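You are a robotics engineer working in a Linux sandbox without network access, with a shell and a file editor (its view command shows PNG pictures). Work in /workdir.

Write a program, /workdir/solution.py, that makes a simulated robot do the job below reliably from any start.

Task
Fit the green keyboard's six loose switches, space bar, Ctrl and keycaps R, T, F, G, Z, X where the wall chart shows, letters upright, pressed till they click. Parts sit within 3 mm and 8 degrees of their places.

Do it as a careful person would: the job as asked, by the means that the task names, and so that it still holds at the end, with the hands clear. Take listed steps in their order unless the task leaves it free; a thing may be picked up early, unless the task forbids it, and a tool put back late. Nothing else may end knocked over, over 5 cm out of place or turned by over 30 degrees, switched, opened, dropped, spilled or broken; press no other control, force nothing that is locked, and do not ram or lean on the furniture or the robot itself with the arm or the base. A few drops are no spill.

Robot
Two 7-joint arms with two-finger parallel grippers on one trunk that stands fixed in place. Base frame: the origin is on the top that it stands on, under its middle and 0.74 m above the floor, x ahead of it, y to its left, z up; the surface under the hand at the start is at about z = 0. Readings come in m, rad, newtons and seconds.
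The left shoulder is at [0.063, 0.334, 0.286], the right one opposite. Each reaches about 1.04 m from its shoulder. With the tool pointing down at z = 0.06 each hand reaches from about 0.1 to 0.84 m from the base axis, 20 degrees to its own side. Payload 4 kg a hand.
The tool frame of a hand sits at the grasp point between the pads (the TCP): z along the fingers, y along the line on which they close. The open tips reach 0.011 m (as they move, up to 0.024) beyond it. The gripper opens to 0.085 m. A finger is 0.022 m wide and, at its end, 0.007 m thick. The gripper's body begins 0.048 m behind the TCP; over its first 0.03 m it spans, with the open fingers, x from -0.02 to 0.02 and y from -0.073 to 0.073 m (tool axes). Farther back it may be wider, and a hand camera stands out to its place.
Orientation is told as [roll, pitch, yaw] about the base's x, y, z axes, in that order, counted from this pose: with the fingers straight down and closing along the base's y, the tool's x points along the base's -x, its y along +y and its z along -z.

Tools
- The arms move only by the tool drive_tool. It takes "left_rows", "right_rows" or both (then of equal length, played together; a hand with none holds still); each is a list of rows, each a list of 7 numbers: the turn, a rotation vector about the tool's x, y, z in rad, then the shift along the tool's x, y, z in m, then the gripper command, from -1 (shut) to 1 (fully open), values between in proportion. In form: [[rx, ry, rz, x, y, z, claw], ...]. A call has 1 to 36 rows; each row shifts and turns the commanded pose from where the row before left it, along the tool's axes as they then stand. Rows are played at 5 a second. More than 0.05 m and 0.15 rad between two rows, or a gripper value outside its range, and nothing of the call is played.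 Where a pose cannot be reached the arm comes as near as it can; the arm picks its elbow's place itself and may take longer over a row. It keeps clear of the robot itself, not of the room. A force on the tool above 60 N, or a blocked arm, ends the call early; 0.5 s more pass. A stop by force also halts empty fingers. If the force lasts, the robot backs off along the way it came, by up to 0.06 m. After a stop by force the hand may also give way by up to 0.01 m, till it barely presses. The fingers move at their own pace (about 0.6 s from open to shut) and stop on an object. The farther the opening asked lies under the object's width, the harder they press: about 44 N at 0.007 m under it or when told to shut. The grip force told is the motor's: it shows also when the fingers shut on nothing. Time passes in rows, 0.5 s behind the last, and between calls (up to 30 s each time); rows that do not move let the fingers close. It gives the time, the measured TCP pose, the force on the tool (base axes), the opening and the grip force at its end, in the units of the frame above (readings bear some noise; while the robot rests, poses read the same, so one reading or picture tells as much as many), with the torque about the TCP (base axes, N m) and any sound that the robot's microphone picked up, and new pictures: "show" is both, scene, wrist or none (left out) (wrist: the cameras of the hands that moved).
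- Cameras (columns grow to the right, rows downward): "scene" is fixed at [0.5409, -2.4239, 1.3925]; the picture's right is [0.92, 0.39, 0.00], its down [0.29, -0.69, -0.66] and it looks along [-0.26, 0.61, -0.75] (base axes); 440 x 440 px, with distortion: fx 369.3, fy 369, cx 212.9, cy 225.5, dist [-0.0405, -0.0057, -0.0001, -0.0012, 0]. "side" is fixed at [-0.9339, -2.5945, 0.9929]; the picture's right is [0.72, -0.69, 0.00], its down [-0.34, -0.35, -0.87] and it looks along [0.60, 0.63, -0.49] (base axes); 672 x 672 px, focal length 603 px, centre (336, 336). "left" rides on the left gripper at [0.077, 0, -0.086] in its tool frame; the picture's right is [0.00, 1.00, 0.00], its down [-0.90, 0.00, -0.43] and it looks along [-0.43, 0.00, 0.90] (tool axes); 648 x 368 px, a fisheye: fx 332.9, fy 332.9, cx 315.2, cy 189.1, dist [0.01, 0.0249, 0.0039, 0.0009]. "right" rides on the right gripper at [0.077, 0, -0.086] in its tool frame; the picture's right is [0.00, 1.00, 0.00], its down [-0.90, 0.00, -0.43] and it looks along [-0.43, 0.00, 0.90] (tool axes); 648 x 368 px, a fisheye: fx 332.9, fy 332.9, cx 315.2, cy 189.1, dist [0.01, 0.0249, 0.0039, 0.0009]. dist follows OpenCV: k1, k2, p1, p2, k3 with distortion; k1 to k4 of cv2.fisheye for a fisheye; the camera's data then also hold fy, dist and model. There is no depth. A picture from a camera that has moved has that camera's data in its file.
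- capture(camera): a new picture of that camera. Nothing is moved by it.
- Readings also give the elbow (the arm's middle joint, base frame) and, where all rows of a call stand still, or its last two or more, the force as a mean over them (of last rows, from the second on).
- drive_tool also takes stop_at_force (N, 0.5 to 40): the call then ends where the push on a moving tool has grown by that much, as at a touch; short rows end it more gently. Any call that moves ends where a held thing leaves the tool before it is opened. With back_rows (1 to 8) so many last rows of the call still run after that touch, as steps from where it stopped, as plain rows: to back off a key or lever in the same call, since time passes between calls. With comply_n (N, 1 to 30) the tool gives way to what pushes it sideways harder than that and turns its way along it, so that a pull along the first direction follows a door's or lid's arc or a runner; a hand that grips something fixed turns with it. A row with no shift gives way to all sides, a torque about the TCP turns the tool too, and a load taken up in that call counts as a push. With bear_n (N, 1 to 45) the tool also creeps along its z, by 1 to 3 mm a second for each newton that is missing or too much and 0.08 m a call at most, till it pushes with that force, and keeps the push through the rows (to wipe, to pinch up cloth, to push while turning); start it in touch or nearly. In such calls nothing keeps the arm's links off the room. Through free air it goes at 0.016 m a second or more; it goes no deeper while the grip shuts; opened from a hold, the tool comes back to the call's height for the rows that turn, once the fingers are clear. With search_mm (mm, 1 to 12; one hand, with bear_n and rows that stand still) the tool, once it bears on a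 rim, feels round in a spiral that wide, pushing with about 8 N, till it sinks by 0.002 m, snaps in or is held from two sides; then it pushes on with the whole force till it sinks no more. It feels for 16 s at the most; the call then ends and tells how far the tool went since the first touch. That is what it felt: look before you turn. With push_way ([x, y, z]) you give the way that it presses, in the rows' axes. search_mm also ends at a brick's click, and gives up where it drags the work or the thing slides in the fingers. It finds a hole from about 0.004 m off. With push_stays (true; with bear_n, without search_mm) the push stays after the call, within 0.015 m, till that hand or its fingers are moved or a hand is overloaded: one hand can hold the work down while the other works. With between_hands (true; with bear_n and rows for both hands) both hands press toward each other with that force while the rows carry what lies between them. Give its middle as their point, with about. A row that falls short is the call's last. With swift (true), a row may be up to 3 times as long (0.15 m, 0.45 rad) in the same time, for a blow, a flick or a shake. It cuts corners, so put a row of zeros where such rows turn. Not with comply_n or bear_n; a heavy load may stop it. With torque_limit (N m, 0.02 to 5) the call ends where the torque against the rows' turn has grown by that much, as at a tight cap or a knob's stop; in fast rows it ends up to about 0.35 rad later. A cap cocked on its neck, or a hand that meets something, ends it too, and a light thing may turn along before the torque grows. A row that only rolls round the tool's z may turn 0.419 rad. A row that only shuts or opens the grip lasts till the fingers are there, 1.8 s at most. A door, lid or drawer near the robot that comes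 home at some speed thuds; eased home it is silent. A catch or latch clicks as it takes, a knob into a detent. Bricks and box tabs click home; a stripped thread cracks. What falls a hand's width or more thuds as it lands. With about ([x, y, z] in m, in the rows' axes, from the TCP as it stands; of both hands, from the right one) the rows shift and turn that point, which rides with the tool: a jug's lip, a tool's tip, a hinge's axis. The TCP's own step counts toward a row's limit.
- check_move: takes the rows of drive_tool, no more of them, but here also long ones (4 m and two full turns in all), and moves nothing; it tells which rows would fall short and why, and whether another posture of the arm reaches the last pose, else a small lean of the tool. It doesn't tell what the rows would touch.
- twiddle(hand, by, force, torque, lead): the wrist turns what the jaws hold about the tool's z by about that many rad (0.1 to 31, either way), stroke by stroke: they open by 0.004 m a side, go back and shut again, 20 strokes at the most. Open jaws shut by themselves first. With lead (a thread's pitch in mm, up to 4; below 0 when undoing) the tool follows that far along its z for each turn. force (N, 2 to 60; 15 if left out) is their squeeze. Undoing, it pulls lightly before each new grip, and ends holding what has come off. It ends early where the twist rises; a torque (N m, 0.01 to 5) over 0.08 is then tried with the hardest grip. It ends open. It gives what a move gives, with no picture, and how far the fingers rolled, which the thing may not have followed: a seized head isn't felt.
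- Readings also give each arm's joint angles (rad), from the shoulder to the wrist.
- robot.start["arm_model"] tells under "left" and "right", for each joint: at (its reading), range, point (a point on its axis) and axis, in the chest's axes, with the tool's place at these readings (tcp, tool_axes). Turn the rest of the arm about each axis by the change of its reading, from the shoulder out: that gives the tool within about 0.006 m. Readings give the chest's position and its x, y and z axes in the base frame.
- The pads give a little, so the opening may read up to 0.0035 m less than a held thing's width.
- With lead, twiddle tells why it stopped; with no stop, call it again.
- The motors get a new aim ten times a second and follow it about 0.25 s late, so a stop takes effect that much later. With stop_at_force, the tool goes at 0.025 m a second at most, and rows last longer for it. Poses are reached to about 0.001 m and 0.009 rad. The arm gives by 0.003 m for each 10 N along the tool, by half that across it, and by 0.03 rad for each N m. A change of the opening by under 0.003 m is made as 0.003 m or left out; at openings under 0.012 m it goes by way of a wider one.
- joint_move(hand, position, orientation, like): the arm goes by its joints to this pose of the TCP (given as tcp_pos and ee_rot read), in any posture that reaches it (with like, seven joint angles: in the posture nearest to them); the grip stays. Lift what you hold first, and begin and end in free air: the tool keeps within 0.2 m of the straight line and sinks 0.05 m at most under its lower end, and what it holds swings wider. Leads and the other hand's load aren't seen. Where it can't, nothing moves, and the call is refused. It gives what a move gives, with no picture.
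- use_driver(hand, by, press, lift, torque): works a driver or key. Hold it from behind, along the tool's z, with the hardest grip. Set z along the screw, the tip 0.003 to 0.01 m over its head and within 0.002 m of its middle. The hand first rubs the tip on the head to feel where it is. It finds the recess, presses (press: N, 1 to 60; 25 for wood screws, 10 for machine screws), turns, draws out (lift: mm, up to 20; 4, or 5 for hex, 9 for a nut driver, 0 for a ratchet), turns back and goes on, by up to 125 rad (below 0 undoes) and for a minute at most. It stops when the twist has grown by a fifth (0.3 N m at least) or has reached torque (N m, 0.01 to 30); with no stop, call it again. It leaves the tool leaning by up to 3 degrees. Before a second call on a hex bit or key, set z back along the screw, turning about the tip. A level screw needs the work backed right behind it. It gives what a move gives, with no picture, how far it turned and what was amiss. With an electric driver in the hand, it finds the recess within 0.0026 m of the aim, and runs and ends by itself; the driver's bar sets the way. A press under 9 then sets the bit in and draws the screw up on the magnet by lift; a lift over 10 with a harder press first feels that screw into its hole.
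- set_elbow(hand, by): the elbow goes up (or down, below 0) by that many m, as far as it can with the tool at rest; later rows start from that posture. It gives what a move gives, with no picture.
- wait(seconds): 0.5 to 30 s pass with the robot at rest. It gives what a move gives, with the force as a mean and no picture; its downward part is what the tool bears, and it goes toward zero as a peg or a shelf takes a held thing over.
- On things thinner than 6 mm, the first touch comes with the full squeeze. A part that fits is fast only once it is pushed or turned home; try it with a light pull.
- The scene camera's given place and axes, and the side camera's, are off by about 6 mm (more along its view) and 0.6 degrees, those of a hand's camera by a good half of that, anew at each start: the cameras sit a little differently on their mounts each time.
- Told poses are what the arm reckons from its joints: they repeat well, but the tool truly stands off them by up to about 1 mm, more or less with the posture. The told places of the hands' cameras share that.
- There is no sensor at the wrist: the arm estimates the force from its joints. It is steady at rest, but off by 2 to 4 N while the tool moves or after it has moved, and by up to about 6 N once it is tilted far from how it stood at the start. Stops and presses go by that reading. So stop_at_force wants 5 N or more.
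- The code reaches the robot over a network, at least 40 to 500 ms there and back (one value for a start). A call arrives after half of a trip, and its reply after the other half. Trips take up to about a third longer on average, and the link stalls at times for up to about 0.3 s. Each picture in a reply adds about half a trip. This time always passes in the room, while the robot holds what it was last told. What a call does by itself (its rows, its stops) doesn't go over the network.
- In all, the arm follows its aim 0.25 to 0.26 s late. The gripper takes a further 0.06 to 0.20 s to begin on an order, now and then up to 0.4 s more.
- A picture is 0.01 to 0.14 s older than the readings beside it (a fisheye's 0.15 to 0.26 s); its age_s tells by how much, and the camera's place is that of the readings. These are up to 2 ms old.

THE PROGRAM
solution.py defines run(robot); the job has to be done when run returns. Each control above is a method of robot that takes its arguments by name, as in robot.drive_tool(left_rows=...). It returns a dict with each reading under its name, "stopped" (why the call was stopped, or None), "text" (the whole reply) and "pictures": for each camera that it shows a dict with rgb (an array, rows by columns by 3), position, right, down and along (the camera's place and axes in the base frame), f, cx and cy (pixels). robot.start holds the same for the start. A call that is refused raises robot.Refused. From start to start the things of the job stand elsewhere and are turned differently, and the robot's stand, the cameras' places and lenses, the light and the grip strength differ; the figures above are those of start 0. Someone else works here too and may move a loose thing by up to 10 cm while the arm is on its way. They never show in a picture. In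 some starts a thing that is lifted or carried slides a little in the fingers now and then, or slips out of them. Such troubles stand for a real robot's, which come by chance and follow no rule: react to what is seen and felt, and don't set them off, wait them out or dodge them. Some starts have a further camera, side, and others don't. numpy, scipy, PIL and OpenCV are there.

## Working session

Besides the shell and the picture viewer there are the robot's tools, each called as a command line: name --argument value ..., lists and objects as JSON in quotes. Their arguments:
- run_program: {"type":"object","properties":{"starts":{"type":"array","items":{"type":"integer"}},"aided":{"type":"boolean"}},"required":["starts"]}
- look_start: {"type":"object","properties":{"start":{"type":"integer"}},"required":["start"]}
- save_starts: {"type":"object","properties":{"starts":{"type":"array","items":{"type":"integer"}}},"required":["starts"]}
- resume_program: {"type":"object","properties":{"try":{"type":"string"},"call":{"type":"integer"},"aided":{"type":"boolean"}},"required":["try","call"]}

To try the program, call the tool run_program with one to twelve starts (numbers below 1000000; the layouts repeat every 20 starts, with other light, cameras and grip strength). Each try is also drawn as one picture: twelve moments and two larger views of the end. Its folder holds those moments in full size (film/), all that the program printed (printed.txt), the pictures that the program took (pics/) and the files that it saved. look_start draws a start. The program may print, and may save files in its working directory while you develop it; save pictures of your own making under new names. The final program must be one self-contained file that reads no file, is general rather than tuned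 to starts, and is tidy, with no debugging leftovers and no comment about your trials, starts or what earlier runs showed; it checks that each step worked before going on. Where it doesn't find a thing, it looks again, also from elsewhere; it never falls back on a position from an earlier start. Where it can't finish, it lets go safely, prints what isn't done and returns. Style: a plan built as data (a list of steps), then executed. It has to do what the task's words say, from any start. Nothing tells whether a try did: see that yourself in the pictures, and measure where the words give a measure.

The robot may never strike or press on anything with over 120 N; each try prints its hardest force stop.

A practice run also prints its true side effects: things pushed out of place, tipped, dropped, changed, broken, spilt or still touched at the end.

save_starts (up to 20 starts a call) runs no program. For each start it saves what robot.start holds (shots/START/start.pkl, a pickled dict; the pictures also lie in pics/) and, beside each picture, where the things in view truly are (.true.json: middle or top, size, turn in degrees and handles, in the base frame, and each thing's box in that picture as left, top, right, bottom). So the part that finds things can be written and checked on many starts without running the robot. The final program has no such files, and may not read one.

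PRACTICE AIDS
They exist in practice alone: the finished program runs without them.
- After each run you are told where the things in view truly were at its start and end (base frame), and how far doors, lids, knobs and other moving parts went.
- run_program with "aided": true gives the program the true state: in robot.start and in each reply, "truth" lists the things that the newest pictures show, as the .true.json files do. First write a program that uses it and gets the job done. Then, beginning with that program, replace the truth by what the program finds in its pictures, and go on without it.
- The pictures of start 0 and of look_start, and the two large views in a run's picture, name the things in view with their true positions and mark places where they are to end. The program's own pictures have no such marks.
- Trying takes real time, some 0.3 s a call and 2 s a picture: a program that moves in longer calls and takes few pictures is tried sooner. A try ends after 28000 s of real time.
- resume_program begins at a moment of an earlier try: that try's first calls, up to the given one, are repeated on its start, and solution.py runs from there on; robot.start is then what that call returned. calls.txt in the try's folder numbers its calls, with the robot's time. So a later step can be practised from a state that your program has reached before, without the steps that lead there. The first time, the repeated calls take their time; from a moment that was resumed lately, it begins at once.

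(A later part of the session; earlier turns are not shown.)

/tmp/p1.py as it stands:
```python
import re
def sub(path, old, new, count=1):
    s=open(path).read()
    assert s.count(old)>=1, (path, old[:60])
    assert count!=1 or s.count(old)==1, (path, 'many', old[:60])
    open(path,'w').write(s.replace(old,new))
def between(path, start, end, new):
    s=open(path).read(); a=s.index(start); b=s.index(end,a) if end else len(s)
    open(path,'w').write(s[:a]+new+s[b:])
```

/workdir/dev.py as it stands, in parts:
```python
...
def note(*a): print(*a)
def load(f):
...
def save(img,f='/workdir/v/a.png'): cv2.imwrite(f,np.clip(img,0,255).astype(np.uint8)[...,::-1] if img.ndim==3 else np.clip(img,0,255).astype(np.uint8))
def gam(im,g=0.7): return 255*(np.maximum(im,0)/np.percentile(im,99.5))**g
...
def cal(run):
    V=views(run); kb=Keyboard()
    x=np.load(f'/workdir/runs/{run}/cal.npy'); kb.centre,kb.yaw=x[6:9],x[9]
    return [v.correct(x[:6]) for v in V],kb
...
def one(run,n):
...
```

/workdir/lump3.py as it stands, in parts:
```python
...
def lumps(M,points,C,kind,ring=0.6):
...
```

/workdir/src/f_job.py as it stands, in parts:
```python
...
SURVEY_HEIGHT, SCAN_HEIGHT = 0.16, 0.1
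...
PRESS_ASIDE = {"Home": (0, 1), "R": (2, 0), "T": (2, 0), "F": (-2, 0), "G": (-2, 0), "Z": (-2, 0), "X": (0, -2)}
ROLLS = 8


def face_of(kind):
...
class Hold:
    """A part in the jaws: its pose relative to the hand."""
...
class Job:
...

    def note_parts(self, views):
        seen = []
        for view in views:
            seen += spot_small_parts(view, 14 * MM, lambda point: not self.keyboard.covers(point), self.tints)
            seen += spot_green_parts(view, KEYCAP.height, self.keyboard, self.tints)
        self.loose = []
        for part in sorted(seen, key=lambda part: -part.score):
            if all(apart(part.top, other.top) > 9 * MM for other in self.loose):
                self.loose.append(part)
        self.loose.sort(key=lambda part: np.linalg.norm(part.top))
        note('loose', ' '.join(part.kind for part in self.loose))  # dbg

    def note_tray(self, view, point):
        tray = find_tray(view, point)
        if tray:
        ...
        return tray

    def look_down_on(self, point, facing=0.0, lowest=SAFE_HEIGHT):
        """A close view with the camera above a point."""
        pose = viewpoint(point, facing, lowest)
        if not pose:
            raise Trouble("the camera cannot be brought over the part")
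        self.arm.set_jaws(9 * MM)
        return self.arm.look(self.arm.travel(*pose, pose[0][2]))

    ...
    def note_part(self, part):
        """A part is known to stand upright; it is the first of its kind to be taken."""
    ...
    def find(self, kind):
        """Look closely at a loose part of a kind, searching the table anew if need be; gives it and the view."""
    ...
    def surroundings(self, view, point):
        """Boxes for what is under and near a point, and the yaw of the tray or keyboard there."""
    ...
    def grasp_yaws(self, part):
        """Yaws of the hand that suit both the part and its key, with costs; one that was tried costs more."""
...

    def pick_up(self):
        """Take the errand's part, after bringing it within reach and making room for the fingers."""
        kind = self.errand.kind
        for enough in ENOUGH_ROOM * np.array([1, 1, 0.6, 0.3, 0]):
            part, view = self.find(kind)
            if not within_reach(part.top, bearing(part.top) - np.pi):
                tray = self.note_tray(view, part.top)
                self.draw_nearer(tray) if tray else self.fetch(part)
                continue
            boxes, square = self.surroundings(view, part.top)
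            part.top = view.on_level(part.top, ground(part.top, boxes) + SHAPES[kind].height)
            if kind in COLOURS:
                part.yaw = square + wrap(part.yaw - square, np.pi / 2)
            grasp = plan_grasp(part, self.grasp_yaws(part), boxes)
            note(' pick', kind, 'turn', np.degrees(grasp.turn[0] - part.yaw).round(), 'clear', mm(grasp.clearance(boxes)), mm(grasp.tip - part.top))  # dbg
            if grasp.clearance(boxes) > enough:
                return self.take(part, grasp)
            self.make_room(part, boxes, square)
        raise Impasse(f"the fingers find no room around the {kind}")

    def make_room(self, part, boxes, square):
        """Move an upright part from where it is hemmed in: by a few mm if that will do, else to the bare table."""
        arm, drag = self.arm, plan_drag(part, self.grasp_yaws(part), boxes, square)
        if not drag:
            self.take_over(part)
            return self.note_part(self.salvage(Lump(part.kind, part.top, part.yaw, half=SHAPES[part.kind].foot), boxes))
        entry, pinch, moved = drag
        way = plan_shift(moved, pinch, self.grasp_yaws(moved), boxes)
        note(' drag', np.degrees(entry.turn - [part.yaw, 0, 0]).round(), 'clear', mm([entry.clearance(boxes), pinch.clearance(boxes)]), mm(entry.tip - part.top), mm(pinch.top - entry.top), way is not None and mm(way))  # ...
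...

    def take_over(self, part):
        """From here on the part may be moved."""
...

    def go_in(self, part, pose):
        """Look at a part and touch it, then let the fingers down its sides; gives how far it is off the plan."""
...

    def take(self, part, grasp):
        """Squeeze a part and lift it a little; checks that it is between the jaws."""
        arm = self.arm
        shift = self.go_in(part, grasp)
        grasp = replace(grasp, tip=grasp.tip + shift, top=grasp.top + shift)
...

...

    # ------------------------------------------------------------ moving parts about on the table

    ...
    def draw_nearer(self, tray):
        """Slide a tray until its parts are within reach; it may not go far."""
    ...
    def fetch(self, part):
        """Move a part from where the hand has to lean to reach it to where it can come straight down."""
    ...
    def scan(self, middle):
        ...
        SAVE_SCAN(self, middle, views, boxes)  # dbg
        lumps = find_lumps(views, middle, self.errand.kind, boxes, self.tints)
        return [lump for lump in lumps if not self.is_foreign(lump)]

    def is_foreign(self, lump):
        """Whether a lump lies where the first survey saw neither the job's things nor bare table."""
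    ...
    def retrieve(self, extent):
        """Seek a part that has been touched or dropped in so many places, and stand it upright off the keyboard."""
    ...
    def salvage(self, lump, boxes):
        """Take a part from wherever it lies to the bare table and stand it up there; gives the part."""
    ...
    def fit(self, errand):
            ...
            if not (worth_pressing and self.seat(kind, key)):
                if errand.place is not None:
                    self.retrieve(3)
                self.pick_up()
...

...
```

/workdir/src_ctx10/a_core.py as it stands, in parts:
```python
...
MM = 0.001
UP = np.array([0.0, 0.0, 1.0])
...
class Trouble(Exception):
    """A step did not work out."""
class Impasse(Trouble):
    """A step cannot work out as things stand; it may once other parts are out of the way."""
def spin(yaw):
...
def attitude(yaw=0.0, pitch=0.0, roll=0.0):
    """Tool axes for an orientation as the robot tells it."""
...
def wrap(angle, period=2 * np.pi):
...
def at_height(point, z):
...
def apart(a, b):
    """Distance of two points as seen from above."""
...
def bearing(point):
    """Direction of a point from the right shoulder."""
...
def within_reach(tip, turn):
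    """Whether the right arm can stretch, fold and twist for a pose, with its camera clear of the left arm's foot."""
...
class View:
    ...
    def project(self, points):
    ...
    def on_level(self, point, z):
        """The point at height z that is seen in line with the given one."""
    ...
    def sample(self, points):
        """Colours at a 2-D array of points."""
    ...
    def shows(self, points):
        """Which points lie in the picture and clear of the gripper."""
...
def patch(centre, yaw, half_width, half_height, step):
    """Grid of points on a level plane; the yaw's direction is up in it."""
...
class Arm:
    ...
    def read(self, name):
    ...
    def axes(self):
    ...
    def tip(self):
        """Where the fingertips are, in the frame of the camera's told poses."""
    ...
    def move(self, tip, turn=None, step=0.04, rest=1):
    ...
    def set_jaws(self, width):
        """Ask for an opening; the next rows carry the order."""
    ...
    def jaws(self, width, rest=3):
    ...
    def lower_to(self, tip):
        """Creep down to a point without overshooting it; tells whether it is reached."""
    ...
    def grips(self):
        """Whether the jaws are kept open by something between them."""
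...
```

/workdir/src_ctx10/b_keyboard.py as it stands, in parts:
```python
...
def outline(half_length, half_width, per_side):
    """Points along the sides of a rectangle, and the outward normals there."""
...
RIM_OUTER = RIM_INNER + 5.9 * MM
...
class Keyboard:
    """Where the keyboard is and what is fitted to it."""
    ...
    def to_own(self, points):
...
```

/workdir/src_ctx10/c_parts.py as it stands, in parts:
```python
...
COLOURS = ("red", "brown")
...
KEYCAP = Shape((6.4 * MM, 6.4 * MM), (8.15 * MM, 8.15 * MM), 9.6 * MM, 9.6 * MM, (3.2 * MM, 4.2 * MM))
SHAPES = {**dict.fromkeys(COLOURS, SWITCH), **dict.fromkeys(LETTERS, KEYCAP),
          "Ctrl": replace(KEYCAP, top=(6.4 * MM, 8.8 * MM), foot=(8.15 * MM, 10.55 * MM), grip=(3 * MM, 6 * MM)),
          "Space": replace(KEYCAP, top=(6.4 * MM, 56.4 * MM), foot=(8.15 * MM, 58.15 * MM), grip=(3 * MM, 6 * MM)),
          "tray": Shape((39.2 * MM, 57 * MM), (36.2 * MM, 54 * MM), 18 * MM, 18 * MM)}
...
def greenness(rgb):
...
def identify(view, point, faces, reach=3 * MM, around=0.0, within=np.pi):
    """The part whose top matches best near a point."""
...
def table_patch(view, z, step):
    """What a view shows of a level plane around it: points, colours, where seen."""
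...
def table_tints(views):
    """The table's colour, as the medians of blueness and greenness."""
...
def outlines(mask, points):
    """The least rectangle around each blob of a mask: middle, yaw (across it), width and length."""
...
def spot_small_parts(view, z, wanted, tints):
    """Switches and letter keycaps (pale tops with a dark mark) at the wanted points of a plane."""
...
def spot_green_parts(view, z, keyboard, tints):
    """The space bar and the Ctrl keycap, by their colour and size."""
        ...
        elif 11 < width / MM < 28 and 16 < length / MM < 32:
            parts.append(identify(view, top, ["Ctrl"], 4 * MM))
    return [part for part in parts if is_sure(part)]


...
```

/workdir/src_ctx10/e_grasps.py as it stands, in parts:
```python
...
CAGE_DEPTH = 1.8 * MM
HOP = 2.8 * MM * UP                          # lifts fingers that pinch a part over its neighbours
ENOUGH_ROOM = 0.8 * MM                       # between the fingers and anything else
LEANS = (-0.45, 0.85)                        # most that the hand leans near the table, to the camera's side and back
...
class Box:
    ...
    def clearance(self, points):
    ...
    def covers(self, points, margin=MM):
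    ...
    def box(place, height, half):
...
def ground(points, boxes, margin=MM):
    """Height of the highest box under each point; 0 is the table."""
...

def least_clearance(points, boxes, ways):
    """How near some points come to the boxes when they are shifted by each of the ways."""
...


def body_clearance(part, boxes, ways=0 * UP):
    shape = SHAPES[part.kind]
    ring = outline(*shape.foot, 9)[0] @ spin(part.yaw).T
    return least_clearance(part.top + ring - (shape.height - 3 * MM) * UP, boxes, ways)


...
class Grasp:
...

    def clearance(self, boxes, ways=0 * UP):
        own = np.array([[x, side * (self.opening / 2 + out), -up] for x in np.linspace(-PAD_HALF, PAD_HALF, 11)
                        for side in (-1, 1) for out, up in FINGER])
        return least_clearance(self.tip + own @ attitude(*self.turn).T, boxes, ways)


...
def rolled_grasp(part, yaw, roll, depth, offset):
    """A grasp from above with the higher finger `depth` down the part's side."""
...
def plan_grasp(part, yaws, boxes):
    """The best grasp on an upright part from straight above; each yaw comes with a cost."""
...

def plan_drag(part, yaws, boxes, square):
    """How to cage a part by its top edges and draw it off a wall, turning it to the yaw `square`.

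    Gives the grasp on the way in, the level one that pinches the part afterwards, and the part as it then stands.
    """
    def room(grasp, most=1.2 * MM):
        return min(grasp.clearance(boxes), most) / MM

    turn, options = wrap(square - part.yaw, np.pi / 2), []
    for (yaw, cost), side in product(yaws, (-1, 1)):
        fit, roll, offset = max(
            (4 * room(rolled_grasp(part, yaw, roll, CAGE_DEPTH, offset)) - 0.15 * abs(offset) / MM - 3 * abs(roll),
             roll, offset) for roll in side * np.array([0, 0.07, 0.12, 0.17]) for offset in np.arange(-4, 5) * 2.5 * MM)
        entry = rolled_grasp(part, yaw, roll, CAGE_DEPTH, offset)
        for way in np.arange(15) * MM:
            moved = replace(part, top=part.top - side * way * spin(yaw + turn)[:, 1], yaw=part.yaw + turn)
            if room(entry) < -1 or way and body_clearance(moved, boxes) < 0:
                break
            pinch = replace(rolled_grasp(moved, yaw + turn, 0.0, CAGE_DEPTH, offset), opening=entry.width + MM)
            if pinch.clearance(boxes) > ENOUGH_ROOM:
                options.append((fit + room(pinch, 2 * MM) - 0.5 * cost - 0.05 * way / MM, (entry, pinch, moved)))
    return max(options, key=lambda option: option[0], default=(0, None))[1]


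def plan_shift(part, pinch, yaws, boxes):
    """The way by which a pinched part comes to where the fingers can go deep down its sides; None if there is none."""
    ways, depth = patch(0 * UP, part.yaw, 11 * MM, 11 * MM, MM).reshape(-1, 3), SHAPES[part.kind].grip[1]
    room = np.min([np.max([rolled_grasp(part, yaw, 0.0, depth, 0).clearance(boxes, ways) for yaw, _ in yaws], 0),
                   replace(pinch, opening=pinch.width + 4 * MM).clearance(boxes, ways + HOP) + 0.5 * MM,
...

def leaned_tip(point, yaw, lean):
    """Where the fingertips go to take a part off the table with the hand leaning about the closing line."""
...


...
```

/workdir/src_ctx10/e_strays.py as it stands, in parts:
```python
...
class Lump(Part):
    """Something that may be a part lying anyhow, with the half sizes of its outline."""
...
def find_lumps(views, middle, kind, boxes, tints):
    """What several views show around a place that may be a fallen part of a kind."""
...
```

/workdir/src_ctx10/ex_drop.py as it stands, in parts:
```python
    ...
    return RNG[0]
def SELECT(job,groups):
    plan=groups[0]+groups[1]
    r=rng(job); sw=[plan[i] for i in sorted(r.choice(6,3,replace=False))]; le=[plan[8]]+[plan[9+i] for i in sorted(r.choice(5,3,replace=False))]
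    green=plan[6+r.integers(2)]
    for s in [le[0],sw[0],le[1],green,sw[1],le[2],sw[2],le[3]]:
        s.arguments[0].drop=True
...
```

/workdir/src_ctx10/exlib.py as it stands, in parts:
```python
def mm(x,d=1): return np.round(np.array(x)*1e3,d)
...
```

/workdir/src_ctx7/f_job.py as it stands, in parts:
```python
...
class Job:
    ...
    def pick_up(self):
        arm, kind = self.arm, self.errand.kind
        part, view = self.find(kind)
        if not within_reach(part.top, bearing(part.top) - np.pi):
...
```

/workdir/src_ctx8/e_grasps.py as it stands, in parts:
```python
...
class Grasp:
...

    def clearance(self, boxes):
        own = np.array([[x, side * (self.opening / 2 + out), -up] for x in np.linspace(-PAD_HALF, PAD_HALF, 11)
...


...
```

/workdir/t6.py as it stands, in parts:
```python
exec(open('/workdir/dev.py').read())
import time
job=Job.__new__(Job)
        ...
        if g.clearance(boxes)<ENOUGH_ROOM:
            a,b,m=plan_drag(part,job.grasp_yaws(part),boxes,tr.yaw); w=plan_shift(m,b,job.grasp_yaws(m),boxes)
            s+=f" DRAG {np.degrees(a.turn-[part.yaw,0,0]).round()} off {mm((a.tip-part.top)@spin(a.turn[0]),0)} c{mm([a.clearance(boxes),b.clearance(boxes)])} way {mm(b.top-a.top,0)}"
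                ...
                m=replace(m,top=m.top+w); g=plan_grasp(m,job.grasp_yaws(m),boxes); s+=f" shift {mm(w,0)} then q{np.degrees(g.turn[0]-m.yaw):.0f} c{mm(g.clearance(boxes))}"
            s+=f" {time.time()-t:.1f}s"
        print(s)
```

View /workdir/v/a.png

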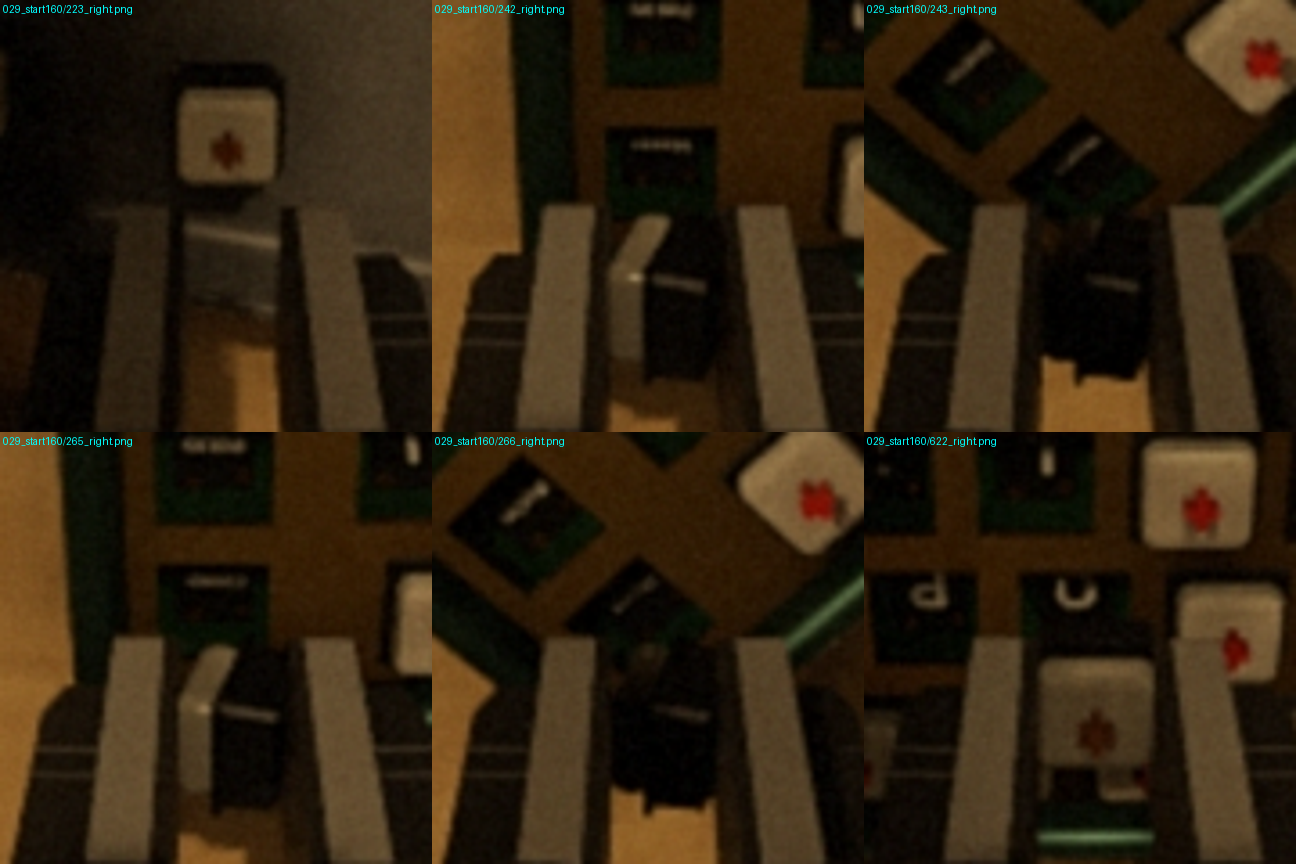

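```bash
cd /workdir; cat > /tmp/e1.py <<'E'
exec(open('/tmp/p1.py').read())
G='/workdir/src/e_grasps.py'; J='/workdir/src/f_job.py'
sub(G,'''HOP = 2.8 * MM * UP                          # lifts fingers that pinch a part over its neighbours
''','')
sub(G,'''def body_clearance(part, boxes, ways=0 * UP):
    shape = SHAPES[part.kind]
    ring = outline(*shape.foot, 9)[0] @ spin(part.yaw).T
    return least_clearance(part.top + ring - (shape.height - 3 * MM) * UP, boxes, ways)
''','''def body_clearance(part, boxes):
    shape = SHAPES[part.kind]
    ring = outline(*shape.foot, 9)[0] @ spin(part.yaw).T
    return least_clearance(part.top + ring - (shape.height - 3 * MM) * UP, boxes)
''')
between(G,'def least_clearance','def body_clearance','''def least_clearance(points, boxes):
    return min(box.clearance(points).min() for box in boxes)


''')
sub(G,'''    def clearance(self, boxes, ways=0 * UP):''','''    def clearance(self, boxes):''')
sub(G,'''attitude(*self.turn).T, boxes, ways)
''','''attitude(*self.turn).T, boxes)

    def shifted(self, way):
        return replace(self, tip=self.tip + way, top=self.top + way)
''')
between(G,'def plan_drag','def leaned_tip','''def plan_drag(part, yaws, boxes, square):
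    """How to cage a part by its top edges and draw it off a wall, turning it to the yaw `square`.

    Gives the grasp on the way in and the deeper one that then has room; None if there is no such way.
    """
    def room(grasp, most=1.2 * MM):
        return min(grasp.clearance(boxes), most) / MM

    turn, options = wrap(square - part.yaw, np.pi / 2), []
    for (yaw, cost), side in product(yaws, (-1, 1)):
        fit, roll, offset = max(
            (4 * room(rolled_grasp(part, yaw, roll, CAGE_DEPTH, offset)) - 0.25 * abs(offset) / MM - 3 * abs(roll),
             roll, offset) for roll in side * np.array([0, 0.07, 0.12, 0.17]) for offset in np.arange(-4, 5) * 2.5 * MM)
        entry = rolled_grasp(part, yaw, roll, CAGE_DEPTH, offset)
        for way in np.arange(15) * MM:
            moved = replace(part, top=part.top - side * way * spin(yaw + turn)[:, 1], yaw=part.yaw + turn)
            if room(entry) < -0.5 or way and body_clearance(moved, boxes) < 0:
                break
            for depth in SHAPES[part.kind].grip:
                grasp = rolled_grasp(moved, yaw + turn, 0.0, depth, np.clip(offset, -5 * MM, 5 * MM))
                grasp.opening = entry.opening - 3 * MM
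                if grasp.clearance(boxes) > ENOUGH_ROOM + 0.4 * MM:
                    merit = fit + 2 * room(grasp, 3 * MM) + (0.8 * depth - 0.05 * way) / MM - 0.5 * cost
                    options.append((merit, (entry, grasp)))
    return max(options, key=lambda option: option[0], default=(0, None))[1]


''')
between(J,'    def pick_up(self)','    def take_over','''    def pick_up(self):
        """Take the errand's part, after moving it if it is out of reach or hemmed in."""
        kind = self.errand.kind
        for _ in range(4):
            part, view = self.find(kind)
            if not within_reach(part.top, bearing(part.top) - np.pi):
                tray = self.note_tray(view, part.top)
                self.draw_nearer(tray) if tray else self.fetch(part)
                continue
            boxes, square = self.surroundings(view, part.top)
            part.top = view.on_level(part.top, ground(part.top, boxes) + SHAPES[kind].height)
            if kind in COLOURS:
                part.yaw = square + wrap(part.yaw - square, np.pi / 2)
            grasp = plan_grasp(part, self.grasp_yaws(part), boxes)
            note(' pick', kind, 'turn', np.degrees(grasp.turn[0] - part.yaw).round(), 'clear', mm(grasp.clearance(boxes)), mm(grasp.tip - part.top))  # dbg
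            if grasp.clearance(boxes) > ENOUGH_ROOM:
                return self.take(part, grasp, grasp)
            drag = plan_drag(part, self.grasp_yaws(part), boxes, square)
            if drag: note(' drag', np.degrees(drag[0].turn - [part.yaw, 0, 0]).round(), 'clear', mm([g.clearance(boxes) for g in drag]), mm(drag[0].tip - part.top), mm(drag[1].top - part.top), mm(drag[1].tip - drag[1].top))  # dbg
            if drag:
                return self.take(part, *drag)
            if grasp.clearance(boxes) > 0 and self.errand.tries % 2:
                return self.take(part, grasp, grasp)
            self.take_over(part)
            self.note_part(self.salvage(Lump(kind, part.top, part.yaw, half=SHAPES[kind].foot), boxes))
        raise Impasse(f"the fingers find no room around the {kind}")

''')
between(J,'    def take(self','    # ------------------------------------------------------------ moving parts','''    def take(self, part, entry, grasp):
        """Go in with one grasp, squeeze with another or the same, and lift the part a little."""
        arm = self.arm
        shift = self.go_in(part, entry)
        if grasp is entry:
            arm.jaws(entry.opening - 3 * MM, 2)
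        else:
            self.draw_clear(part, entry.shifted(shift), grasp.shifted(shift))
        grasp = grasp.shifted(shift)
        arm.jaws(grasp.width - 3 * MM, 3)
        note('  shut', mm(arm.axes.T @ (arm.tip - grasp.tip)), mm(arm.opening), arm.read("grip_force"))  # dbg
        if abs(arm.opening - grasp.width) > 1.5 * MM or not arm.grips():
            raise Trouble("the jaws did not close on the part")
        self.taken_at, self.errand.lifted, self.errand.placed = grasp, True, False
        self.hold = Hold(part.kind, arm.axes.T @ (grasp.top - arm.tip), part.yaw - entry.turn[0])
        arm.move(grasp.tip + 8 * MM * UP, step=4 * MM, rest=0)

    def draw_clear(self, part, entry, grasp):
        """Cage a part by its top edges, slide it away from a wall, and let the fingers deeper down its sides."""
        arm = self.arm
        if arm.tip[2] > entry.tip[2] + 0.2 * MM:      # resting on the wall, the fingers would drag it along
            resting = arm.tip[2]
            arm.move(entry.tip + 3 * MM * UP)
            arm.lower_to(at_height(entry.tip, resting + 0.3 * MM))
            note('  eased', mm(arm.tip[2] - resting))  # dbg
        arm.jaws(grasp.opening, 2)
        height, twist = arm.aim[2] - arm.trim[2], grasp.turn[0] - entry.turn[0]
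        drawn = grasp.top + spin(twist) @ (entry.tip - entry.top)
        arm.move(at_height(drawn, height), entry.turn + [twist, 0, 0], step=MM, rest=0)
        arm.move(at_height(grasp.tip, height), grasp.turn, step=2 * MM)
        clear = arm.lower_to(grasp.tip)
        note('  in2', mm(arm.axes.T @ (arm.tip - grasp.tip)), mm(arm.opening), arm.read("contact_force"))  # dbg
        if not clear:
            self.note_part(replace(part, top=grasp.top, yaw=part.yaw + twist))
            raise Trouble("something is in the fingers' way")

''')
sub(J,'self.arm.set_jaws(9 * MM)','self.arm.set_jaws(STRADDLE)')
sub(J,'''ROLLS = 8
''','''STRADDLE = 6 * MM                            # an opening that clears a switch's stem and bears on its housing
ROLLS = 8
''')
between(J,'    def note_parts(self','    def note_tray','''    def spot_parts(self, views):
        """The parts off the keyboard that show their tops in some views."""
        seen, parts = [], []
        for view in views:
            seen += spot_small_parts(view, 14 * MM, lambda point: not self.keyboard.covers(point), self.tints)
            seen += spot_green_parts(view, KEYCAP.height, self.keyboard, self.tints)
        for part in sorted(seen, key=lambda part: -part.score):
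            if all(apart(part.top, other.top) > 9 * MM for other in parts):
                parts.append(part)
        return parts

    def note_parts(self, views):
        self.loose = sorted(self.spot_parts(views), key=lambda part: np.linalg.norm(part.top))
        note('loose', ' '.join(part.kind for part in self.loose))  # dbg

''')
sub(J,'''        lumps = find_lumps(views, middle, self.errand.kind, boxes, self.tints)
        return [lump for lump in lumps if not self.is_foreign(lump)]
''','''        lumps = [lump for lump in find_lumps(views, middle, kind, boxes, self.tints) if not self.is_foreign(lump)]
        for part in self.spot_parts(views[::2]):
            if face_of(part.kind) == face_of(kind) and all(apart(part.top, other.top) > 9 * MM for other in self.loose):
                lump = Lump(kind, part.top, part.yaw, half=SHAPES[kind].foot)
                lump = min(lumps, key=lambda other: apart(other.top, part.top), default=lump)
                if apart(lump.top, part.top) > 6 * MM:
                    lump = Lump(kind, part.top, part.yaw, half=SHAPES[kind].foot)
                lumps.append(replace(lump, score=part.score))
        return lumps
''')
sub(J,'''        arm = self.arm
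        views = [self.look_down_on(middle, lowest=SCAN_HEIGHT)]''','''        arm, kind = self.arm, self.errand.kind
        views = [self.look_down_on(middle, lowest=SCAN_HEIGHT)]''')
sub(J,'''                lump = Lump(kind, part.top, part.yaw, half=SHAPES[kind].foot)
                lump = min(lumps, key=lambda other: apart(other.top, part.top), default=lump)
                if apart(lump.top, part.top) > 6 * MM:
                    lump = Lump(kind, part.top, part.yaw, half=SHAPES[kind].foot)
                lumps.append(replace(lump, score=part.score))
''','''                same = (lump for lump in lumps if apart(lump.top, part.top) < 6 * MM)
                lump = next(same, Lump(kind, part.top, part.yaw, half=SHAPES[kind].foot))
                lumps.append(replace(lump, score=part.score))
''')
sub(J,'''                if errand.place is not None:
                    self.retrieve(3)''','''                if errand.place is not None and (kind in COLOURS or all(part.kind != kind for part in self.loose)):
                    self.retrieve(3)''')
E
python /tmp/e1.py && python - <<'E'
s=open('/workdir/t6.py').read()
a=s.index("            a,b,m=plan_drag"); b=s.index("            s+=f\" {time.time()-t")
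s=s[:a]+'''            d=plan_drag(part,job.grasp_yaws(part),boxes,tr.yaw)
            if d: a,b=d; s+=f" DRAG {np.degrees(a.turn-[part.yaw,0,0]).round()} off {mm((a.tip-part.top)@spin(a.turn[0]),0)} c{mm([a.clearance(boxes),b.clearance(boxes)])} way {mm(b.top-a.top,0)} then {mm((b.tip-b.top)@spin(b.turn[0]))}"
'''+s[b:]
open('/workdir/t6.py','w').write(s)
E
sh mk.sh; head -12 dev.py; python t6.py | grep -v "^red\|^brown"
```

```text
import sys,glob,json,cv2,numpy as np,importlib
np.set_printoptions(precision=2,suppress=True,linewidth=160)
for f in sorted(glob.glob('/workdir/src/[a-h]_*.py')): exec(compile(open(f).read(),f,'exec'))
exec(open("/workdir/src/exlib.py").read())
def note(*a): print(*a)
def load(f):
    j=json.load(open(f.replace('.png','.json'))); j['rgb']=cv2.imread(f)[...,::-1].copy(); return j
def pics(run): return [f for f in sorted(glob.glob(f'/workdir/runs/{run}/pics/*_right.png'),key=lambda f:int(f.split('/')[-1].split('_')[0])) if '/000_' not in f]
def views(run,err=np.zeros(6)): return [View(load(f),err) for f in pics(run)]
def save(img,f='/workdir/v/a.png'): cv2.imwrite(f,np.clip(img,0,255).astype(np.uint8)[...,::-1] if img.ndim==3 else np.clip(img,0,255).astype(np.uint8))
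def gam(im,g=0.7): return 255*(np.maximum(im,0)/np.percentile(im,99.5))**g
def grid(ims,cols):
loose Ctrl red red red F T brown red brown X R Z Space G
R [-18.  35.] 22 direct q-0 c-0.9 [-2.  0. -3.] DRAG [-90.   0.  -4.] off [ 8. -0. -2.] c[1.3 3.1] way [ 6. -0.  0.] then [ 5.   0.  -3.2] 0.2s
T [-18.  -0.] -3 direct q0 c2.1 [ 0.  0. -4.]
F [-18. -32.] 18 direct q0 c-0.9 [ 0.  0. -3.] DRAG [ 0.  0. -4.] off [ 3. -0. -2.] c[1.3 3. ] way [0. 3. 0.] then [ 2.5  0.  -4.2] 0.4s
G [17. 35.] 10 direct q0 c-0.9 [ 0.  0. -3.] DRAG [0. 0. 4.] off [-7.  0. -2.] c[1.1 2.5] way [-0. -6.  0.] then [-5.  -0.  -3.2] 0.3s
Z [19.  1.] 18 direct q-0 c2.4 [-3.  0. -4.]
X [ 17. -35.] 10 direct q-0 c-0.9 [ 0.  0. -3.] DRAG [-90.   0.   4.] off [-5.  0. -2.] c[1.1 3.7] way [-6.  0.  0.] then [-5.  -0.  -4.2] 0.3s
loose Space red red red Ctrl F T brown brown red R X Z G
R [-19.  35.] 22 direct q-0 c-1.4 [ 0.  0. -3.] DRAG [-90.   0.  -0.] off [10.  0. -2.] c[0.5 2.1] way [7. 0. 0.] then [ 5.  -0.  -4.2] 0.2s
T [-20.  -0.] -7 direct q0 c2.1 [ 0.  0. -4.]
F [-20. -32.] 18 direct q0 c-0.9 [ 0.  0. -3.] DRAG [ 0.  0. -4.] off [ 3. -0. -2.] c[1.3 3. ] way [-0.  3.  0.] then [ 2.5  0.  -4.2] 0.3s
G [16. 35.] -10 direct q-0 c-0.9 [ 0.  0. -3.] DRAG [-90.   0.   4.] off [-0.  0. -2.] c[1.3 3.1] way [-4. -0.  0.] then [ 0.   0.  -4.2] 0.3s
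Z [17.  1.] 15 direct q-0 c2.7 [ 0.  0. -4.]
X [ 15. -36.] 9 direct q-0 c-0.9 [ 0.  0. -3.] DRAG [-90.   0.   4.] off [ 0.  0. -2.] c[1.3 3.9] way [-4. -0.  0.] then [ 0.   0.  -4.2] 0.3s
loose Space F Ctrl red red T red R X red brown brown Z G
R [-19.  35.] 22 direct q-0 c-1.5 [ 0.  0. -3.] DRAG [-90.   0.  -0.] off [10.  0. -2.] c[0.5 2.1] way [ 7. -0.  0.] then [ 5.  -0.  -4.2] 0.2s
T [-20.  -0.] -5 direct q0 c2.1 [ 0.  0. -4.]
F [-20. -32.] 18 direct q0 c-0.9 [ 0.  0. -3.] DRAG [ 0.  0. -4.] off [ 3. -0. -2.] c[1.2 3. ] way [0. 3. 0.] then [ 2.5 -0.  -4.2] 0.3s
G [15. 35.] -6 direct q0 c-0.9 [ 0.  0. -3.] DRAG [-90.   0.   4.] off [ 0.  0. -2.] c[1.3 3.2] way [-4.  0.  0.] then [ 0.   0.  -4.2] 0.3s
Z [17.  1.] 16 direct q-0 c2.7 [ 0.  0. -4.]
X [ 15. -36.] 11 direct q-0 c-0.9 [ 0.  0. -3.] DRAG [-90.   0.   4.] off [-0.  0. -2.] c[1.3 3.8] way [-4.  0.  0.] then [ 0.   0.  -4.2] 0.3s
```

```bash
cd /workdir; grep -n "loose\|== Ctrl" runs/029_start178/log.txt | head -12; python - <<'E'
exec(open('/workdir/dev.py').read())
run='029_start178'
kb=Keyboard(); x=np.load(f'runs/{run}/cal.npy'); kb.centre,kb.yaw=x[6:9],x[9]; O=[one(run,k) for k in (1,2,3,4)]
t=table_tints(O); print(kb.centre,kb.yaw,t,kb.to_own(np.array([0.223,-0.022,0.01])),RIM_OUTER)
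P=np.array([0.223,-0.022,0.0096]); ims=[]
for v in O:
    print(v.tip,v.shows(P),v.project(P),[(p.kind,round(p.score,2)) for p in spot_green_parts(v,KEYCAP.height,kb,t)],identify(v,P,['Ctrl'],4*MM).score)
    ims.append(v.sample(patch(P,0,0.05,0.05,0.0003)))
save(gam(np.hstack(ims)))
E
```

```text
3:#10 loose red red red brown brown red F T X R Z G
80:#51 loose Space F T X R Z G
91:#55 == Ctrl Ctrl 0 580.4
92:#59 loose F T X R Z G
93:#66 loose F T X R Z G
103:#111 == Ctrl Ctrl 1 776.9
104:#115 loose Ctrl F T X R Z G
[0.27 0.19 0.01] 0.04786060029419976 (-1.2704625129699707, -0.3960757255554199) [-0.06 -0.21 -0.  ] [0.05 0.16]
[ 0.41 -0.2   0.16] False [533.48 -73.02] [] 0.4999999924320656
[ 0.25 -0.2   0.16] True [517.67 110.54] [] 0.7924637113983479
[0.25 0.17 0.16] True [ 99.65 114.04] [] 0.6642361137351459
[0.41 0.17 0.16] False [ 80.01 -67.74] [] 0.4999999924320656
```

View /workdir/v/a.png

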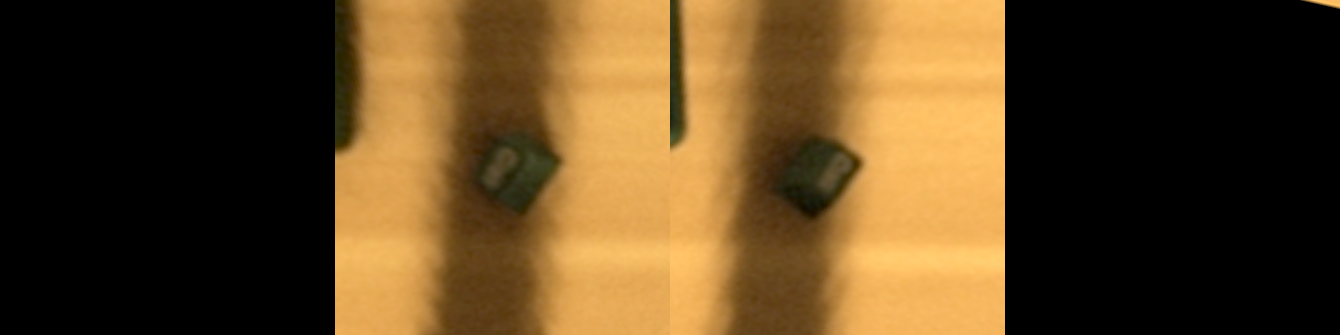

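```bash
cd /workdir; cat > /tmp/g.py <<'E'
exec(open('/workdir/dev.py').read())
run='029_start178'
kb=Keyboard(); x=np.load(f'runs/{run}/cal.npy'); kb.centre,kb.yaw=x[6:9],x[9]; O=[one(run,k) for k in (1,2,3,4)]
t=table_tints(O); ims=[]
for view in O:
    z=KEYCAP.height; step = 0.7 * MM
    points, rgb, seen = table_patch(view, z - 3 * MM, step)
    g=cv2.GaussianBlur(greenness(rgb), (0, 0), 1.5)
    green = g > t[1] + 0.3
    green &= seen & np.any(np.abs(kb.to_own(points)[..., :2]) > RIM_OUTER + 4 * MM, -1)
    green = cv2.morphologyEx(green.astype(np.uint8), cv2.MORPH_CLOSE, np.ones((5, 5), np.uint8))
    green = cv2.morphologyEx(green, cv2.MORPH_OPEN, np.ones((5, 5), np.uint8))
    print([(mm(m,0),mm(w,0),mm(l,0)) for m,y,w,l in outlines(green,points)])
    im=gam(rgb)*seen[...,None]; im[green>0]=0.5*im[green>0]+[0,0,127]; ims.append(cv2.resize(im,(700,700)))
save(np.vstack([np.hstack(ims[:2]),np.hstack(ims[2:])]))
E
python /tmp/g.py; grep -n "def mosaic" -A 16 src/b_keyboard.py
```

```text
[(array([ 331., -214.]), np.float64(14.0), np.float64(53.0)), (array([ 426., -475.]), np.float64(24.0), np.float64(124.0)), (array([ 454., -436.]), np.float64(36.0), np.float64(181.0)), (array([ 530., -103.]), np.float64(15.0), np.float64(46.0)), (array([ 472., -388.]), np.float64(37.0), np.float64(231.0)), (array([582., -29.]), np.float64(16.0), np.float64(36.0))]
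[(array([221., -27.]), np.float64(13.0), np.float64(20.0)), (array([ 283., -200.]), np.float64(14.0), np.float64(77.0)), (array([343.,  51.]), np.float64(6.0), np.float64(11.0)), (array([ 378., -431.]), np.float64(30.0), np.float64(32.0)), (array([ 392., -384.]), np.float64(34.0), np.float64(78.0))]
[(array([221., -15.]), np.float64(12.0), np.float64(18.0)), (array([256., 355.]), np.float64(4.0), np.float64(77.0)), (array([308., 357.]), np.float64(3.0), np.float64(8.0)), (array([320., 357.]), np.float64(3.0), np.float64(10.0)), (array([328., 340.]), np.float64(3.0), np.float64(6.0)), (array([331., 280.]), np.float64(4.0), np.float64(112.0)), (array([341.,  74.]), np.float64(4.0), np.float64(65.0))]
[(array([303., 357.]), np.float64(5.0), np.float64(32.0)), (array([524.,  89.]), np.float64(12.0), np.float64(15.0)), (array([577., -21.]), np.float64(8.0), np.float64(9.0))]
20:def mosaic(views, points, slant=1.3):
21-    """Colours at the points, each from the nearest view that sees it steeply enough."""
22-    rgb = np.zeros(points.shape, np.float32)
23-    best = np.full(points.shape[:-1], slant)
24-    for view in views:
25-        rays = points - view.place
26-        steep = np.hypot(rays[..., 0], rays[..., 1]) / -rays[..., 2]
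27-        better = (steep < best) & view.shows(points)
28-        rgb[better], best[better] = view.sample(points)[better], steep[better]
29-    return rgb, best < slant
30-
31-
32-def find_edges(view, points, normals, reach, feature):
33-    """Along each normal: the offset at which the feature rises most, and how steeply."""
34-    step, pad = 0.1 * MM, 8
35-    offsets = np.arange(-round(reach / step) - pad, round(reach / step) + pad + 1) * step
36-    line = points[:, None] + offsets[None, :, None] * normals[:, None]
```

View /workdir/v/a.png

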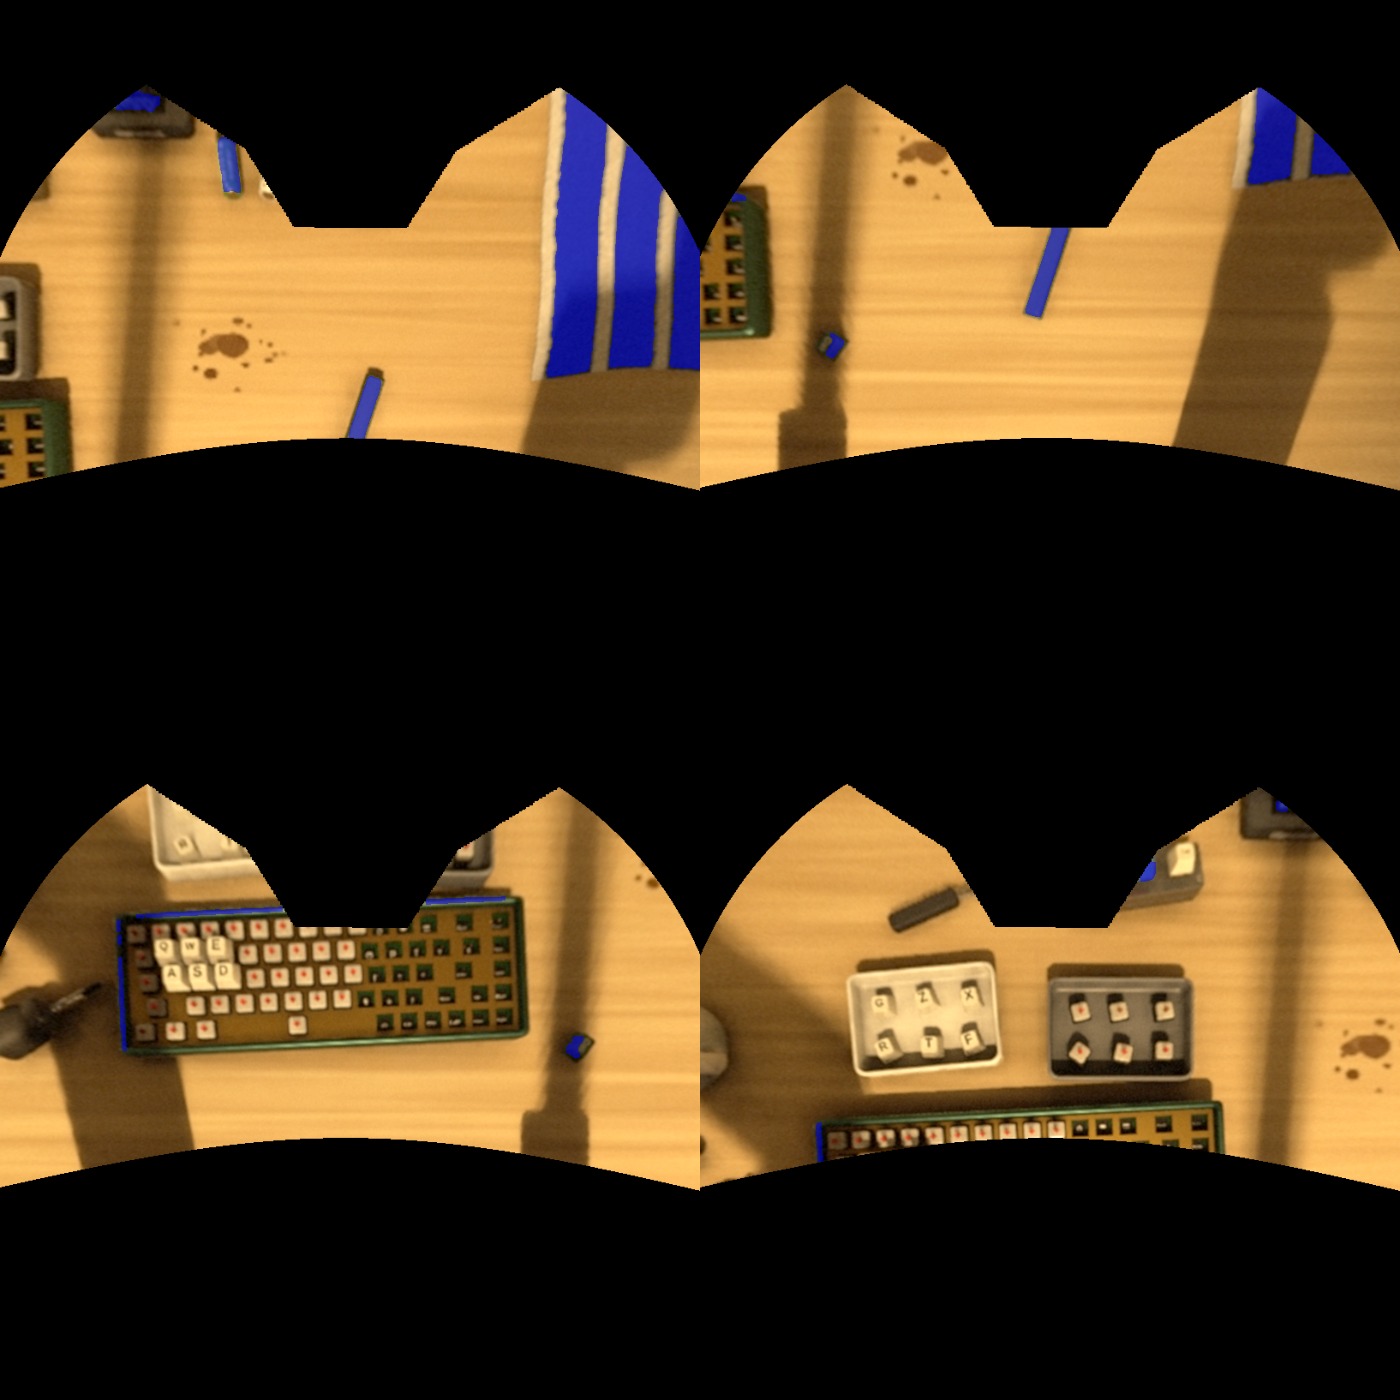

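```bash
cd /workdir; python - <<'E'
exec(open('/tmp/p1.py').read())
sub('/workdir/src/c_parts.py','parts.append(identify(view, top, ["Ctrl"], 4 * MM))','parts.append(identify(view, top, ["Ctrl"], 8 * MM))')
open('/workdir/src/ex_let.py','w').write('''def SELECT(job,groups):
    return [groups[1][2:],groups[0][:2]]
def CHECKS(c): return []
PATIENCE=700
''')
E
sh mk.sh ex_let; python chk.py | tail
```

```text
unused colour chart_marks
unused key tints
unused paper tints
unused wall tray_boxes
unused z relief
unused total relief
unused shade slopes
unused grid find_lumps
unused cost grasp_yaws
[1106, 1321, 1494, 1498, 1585, 1717, 1804, 1902, 2011] 2082
```

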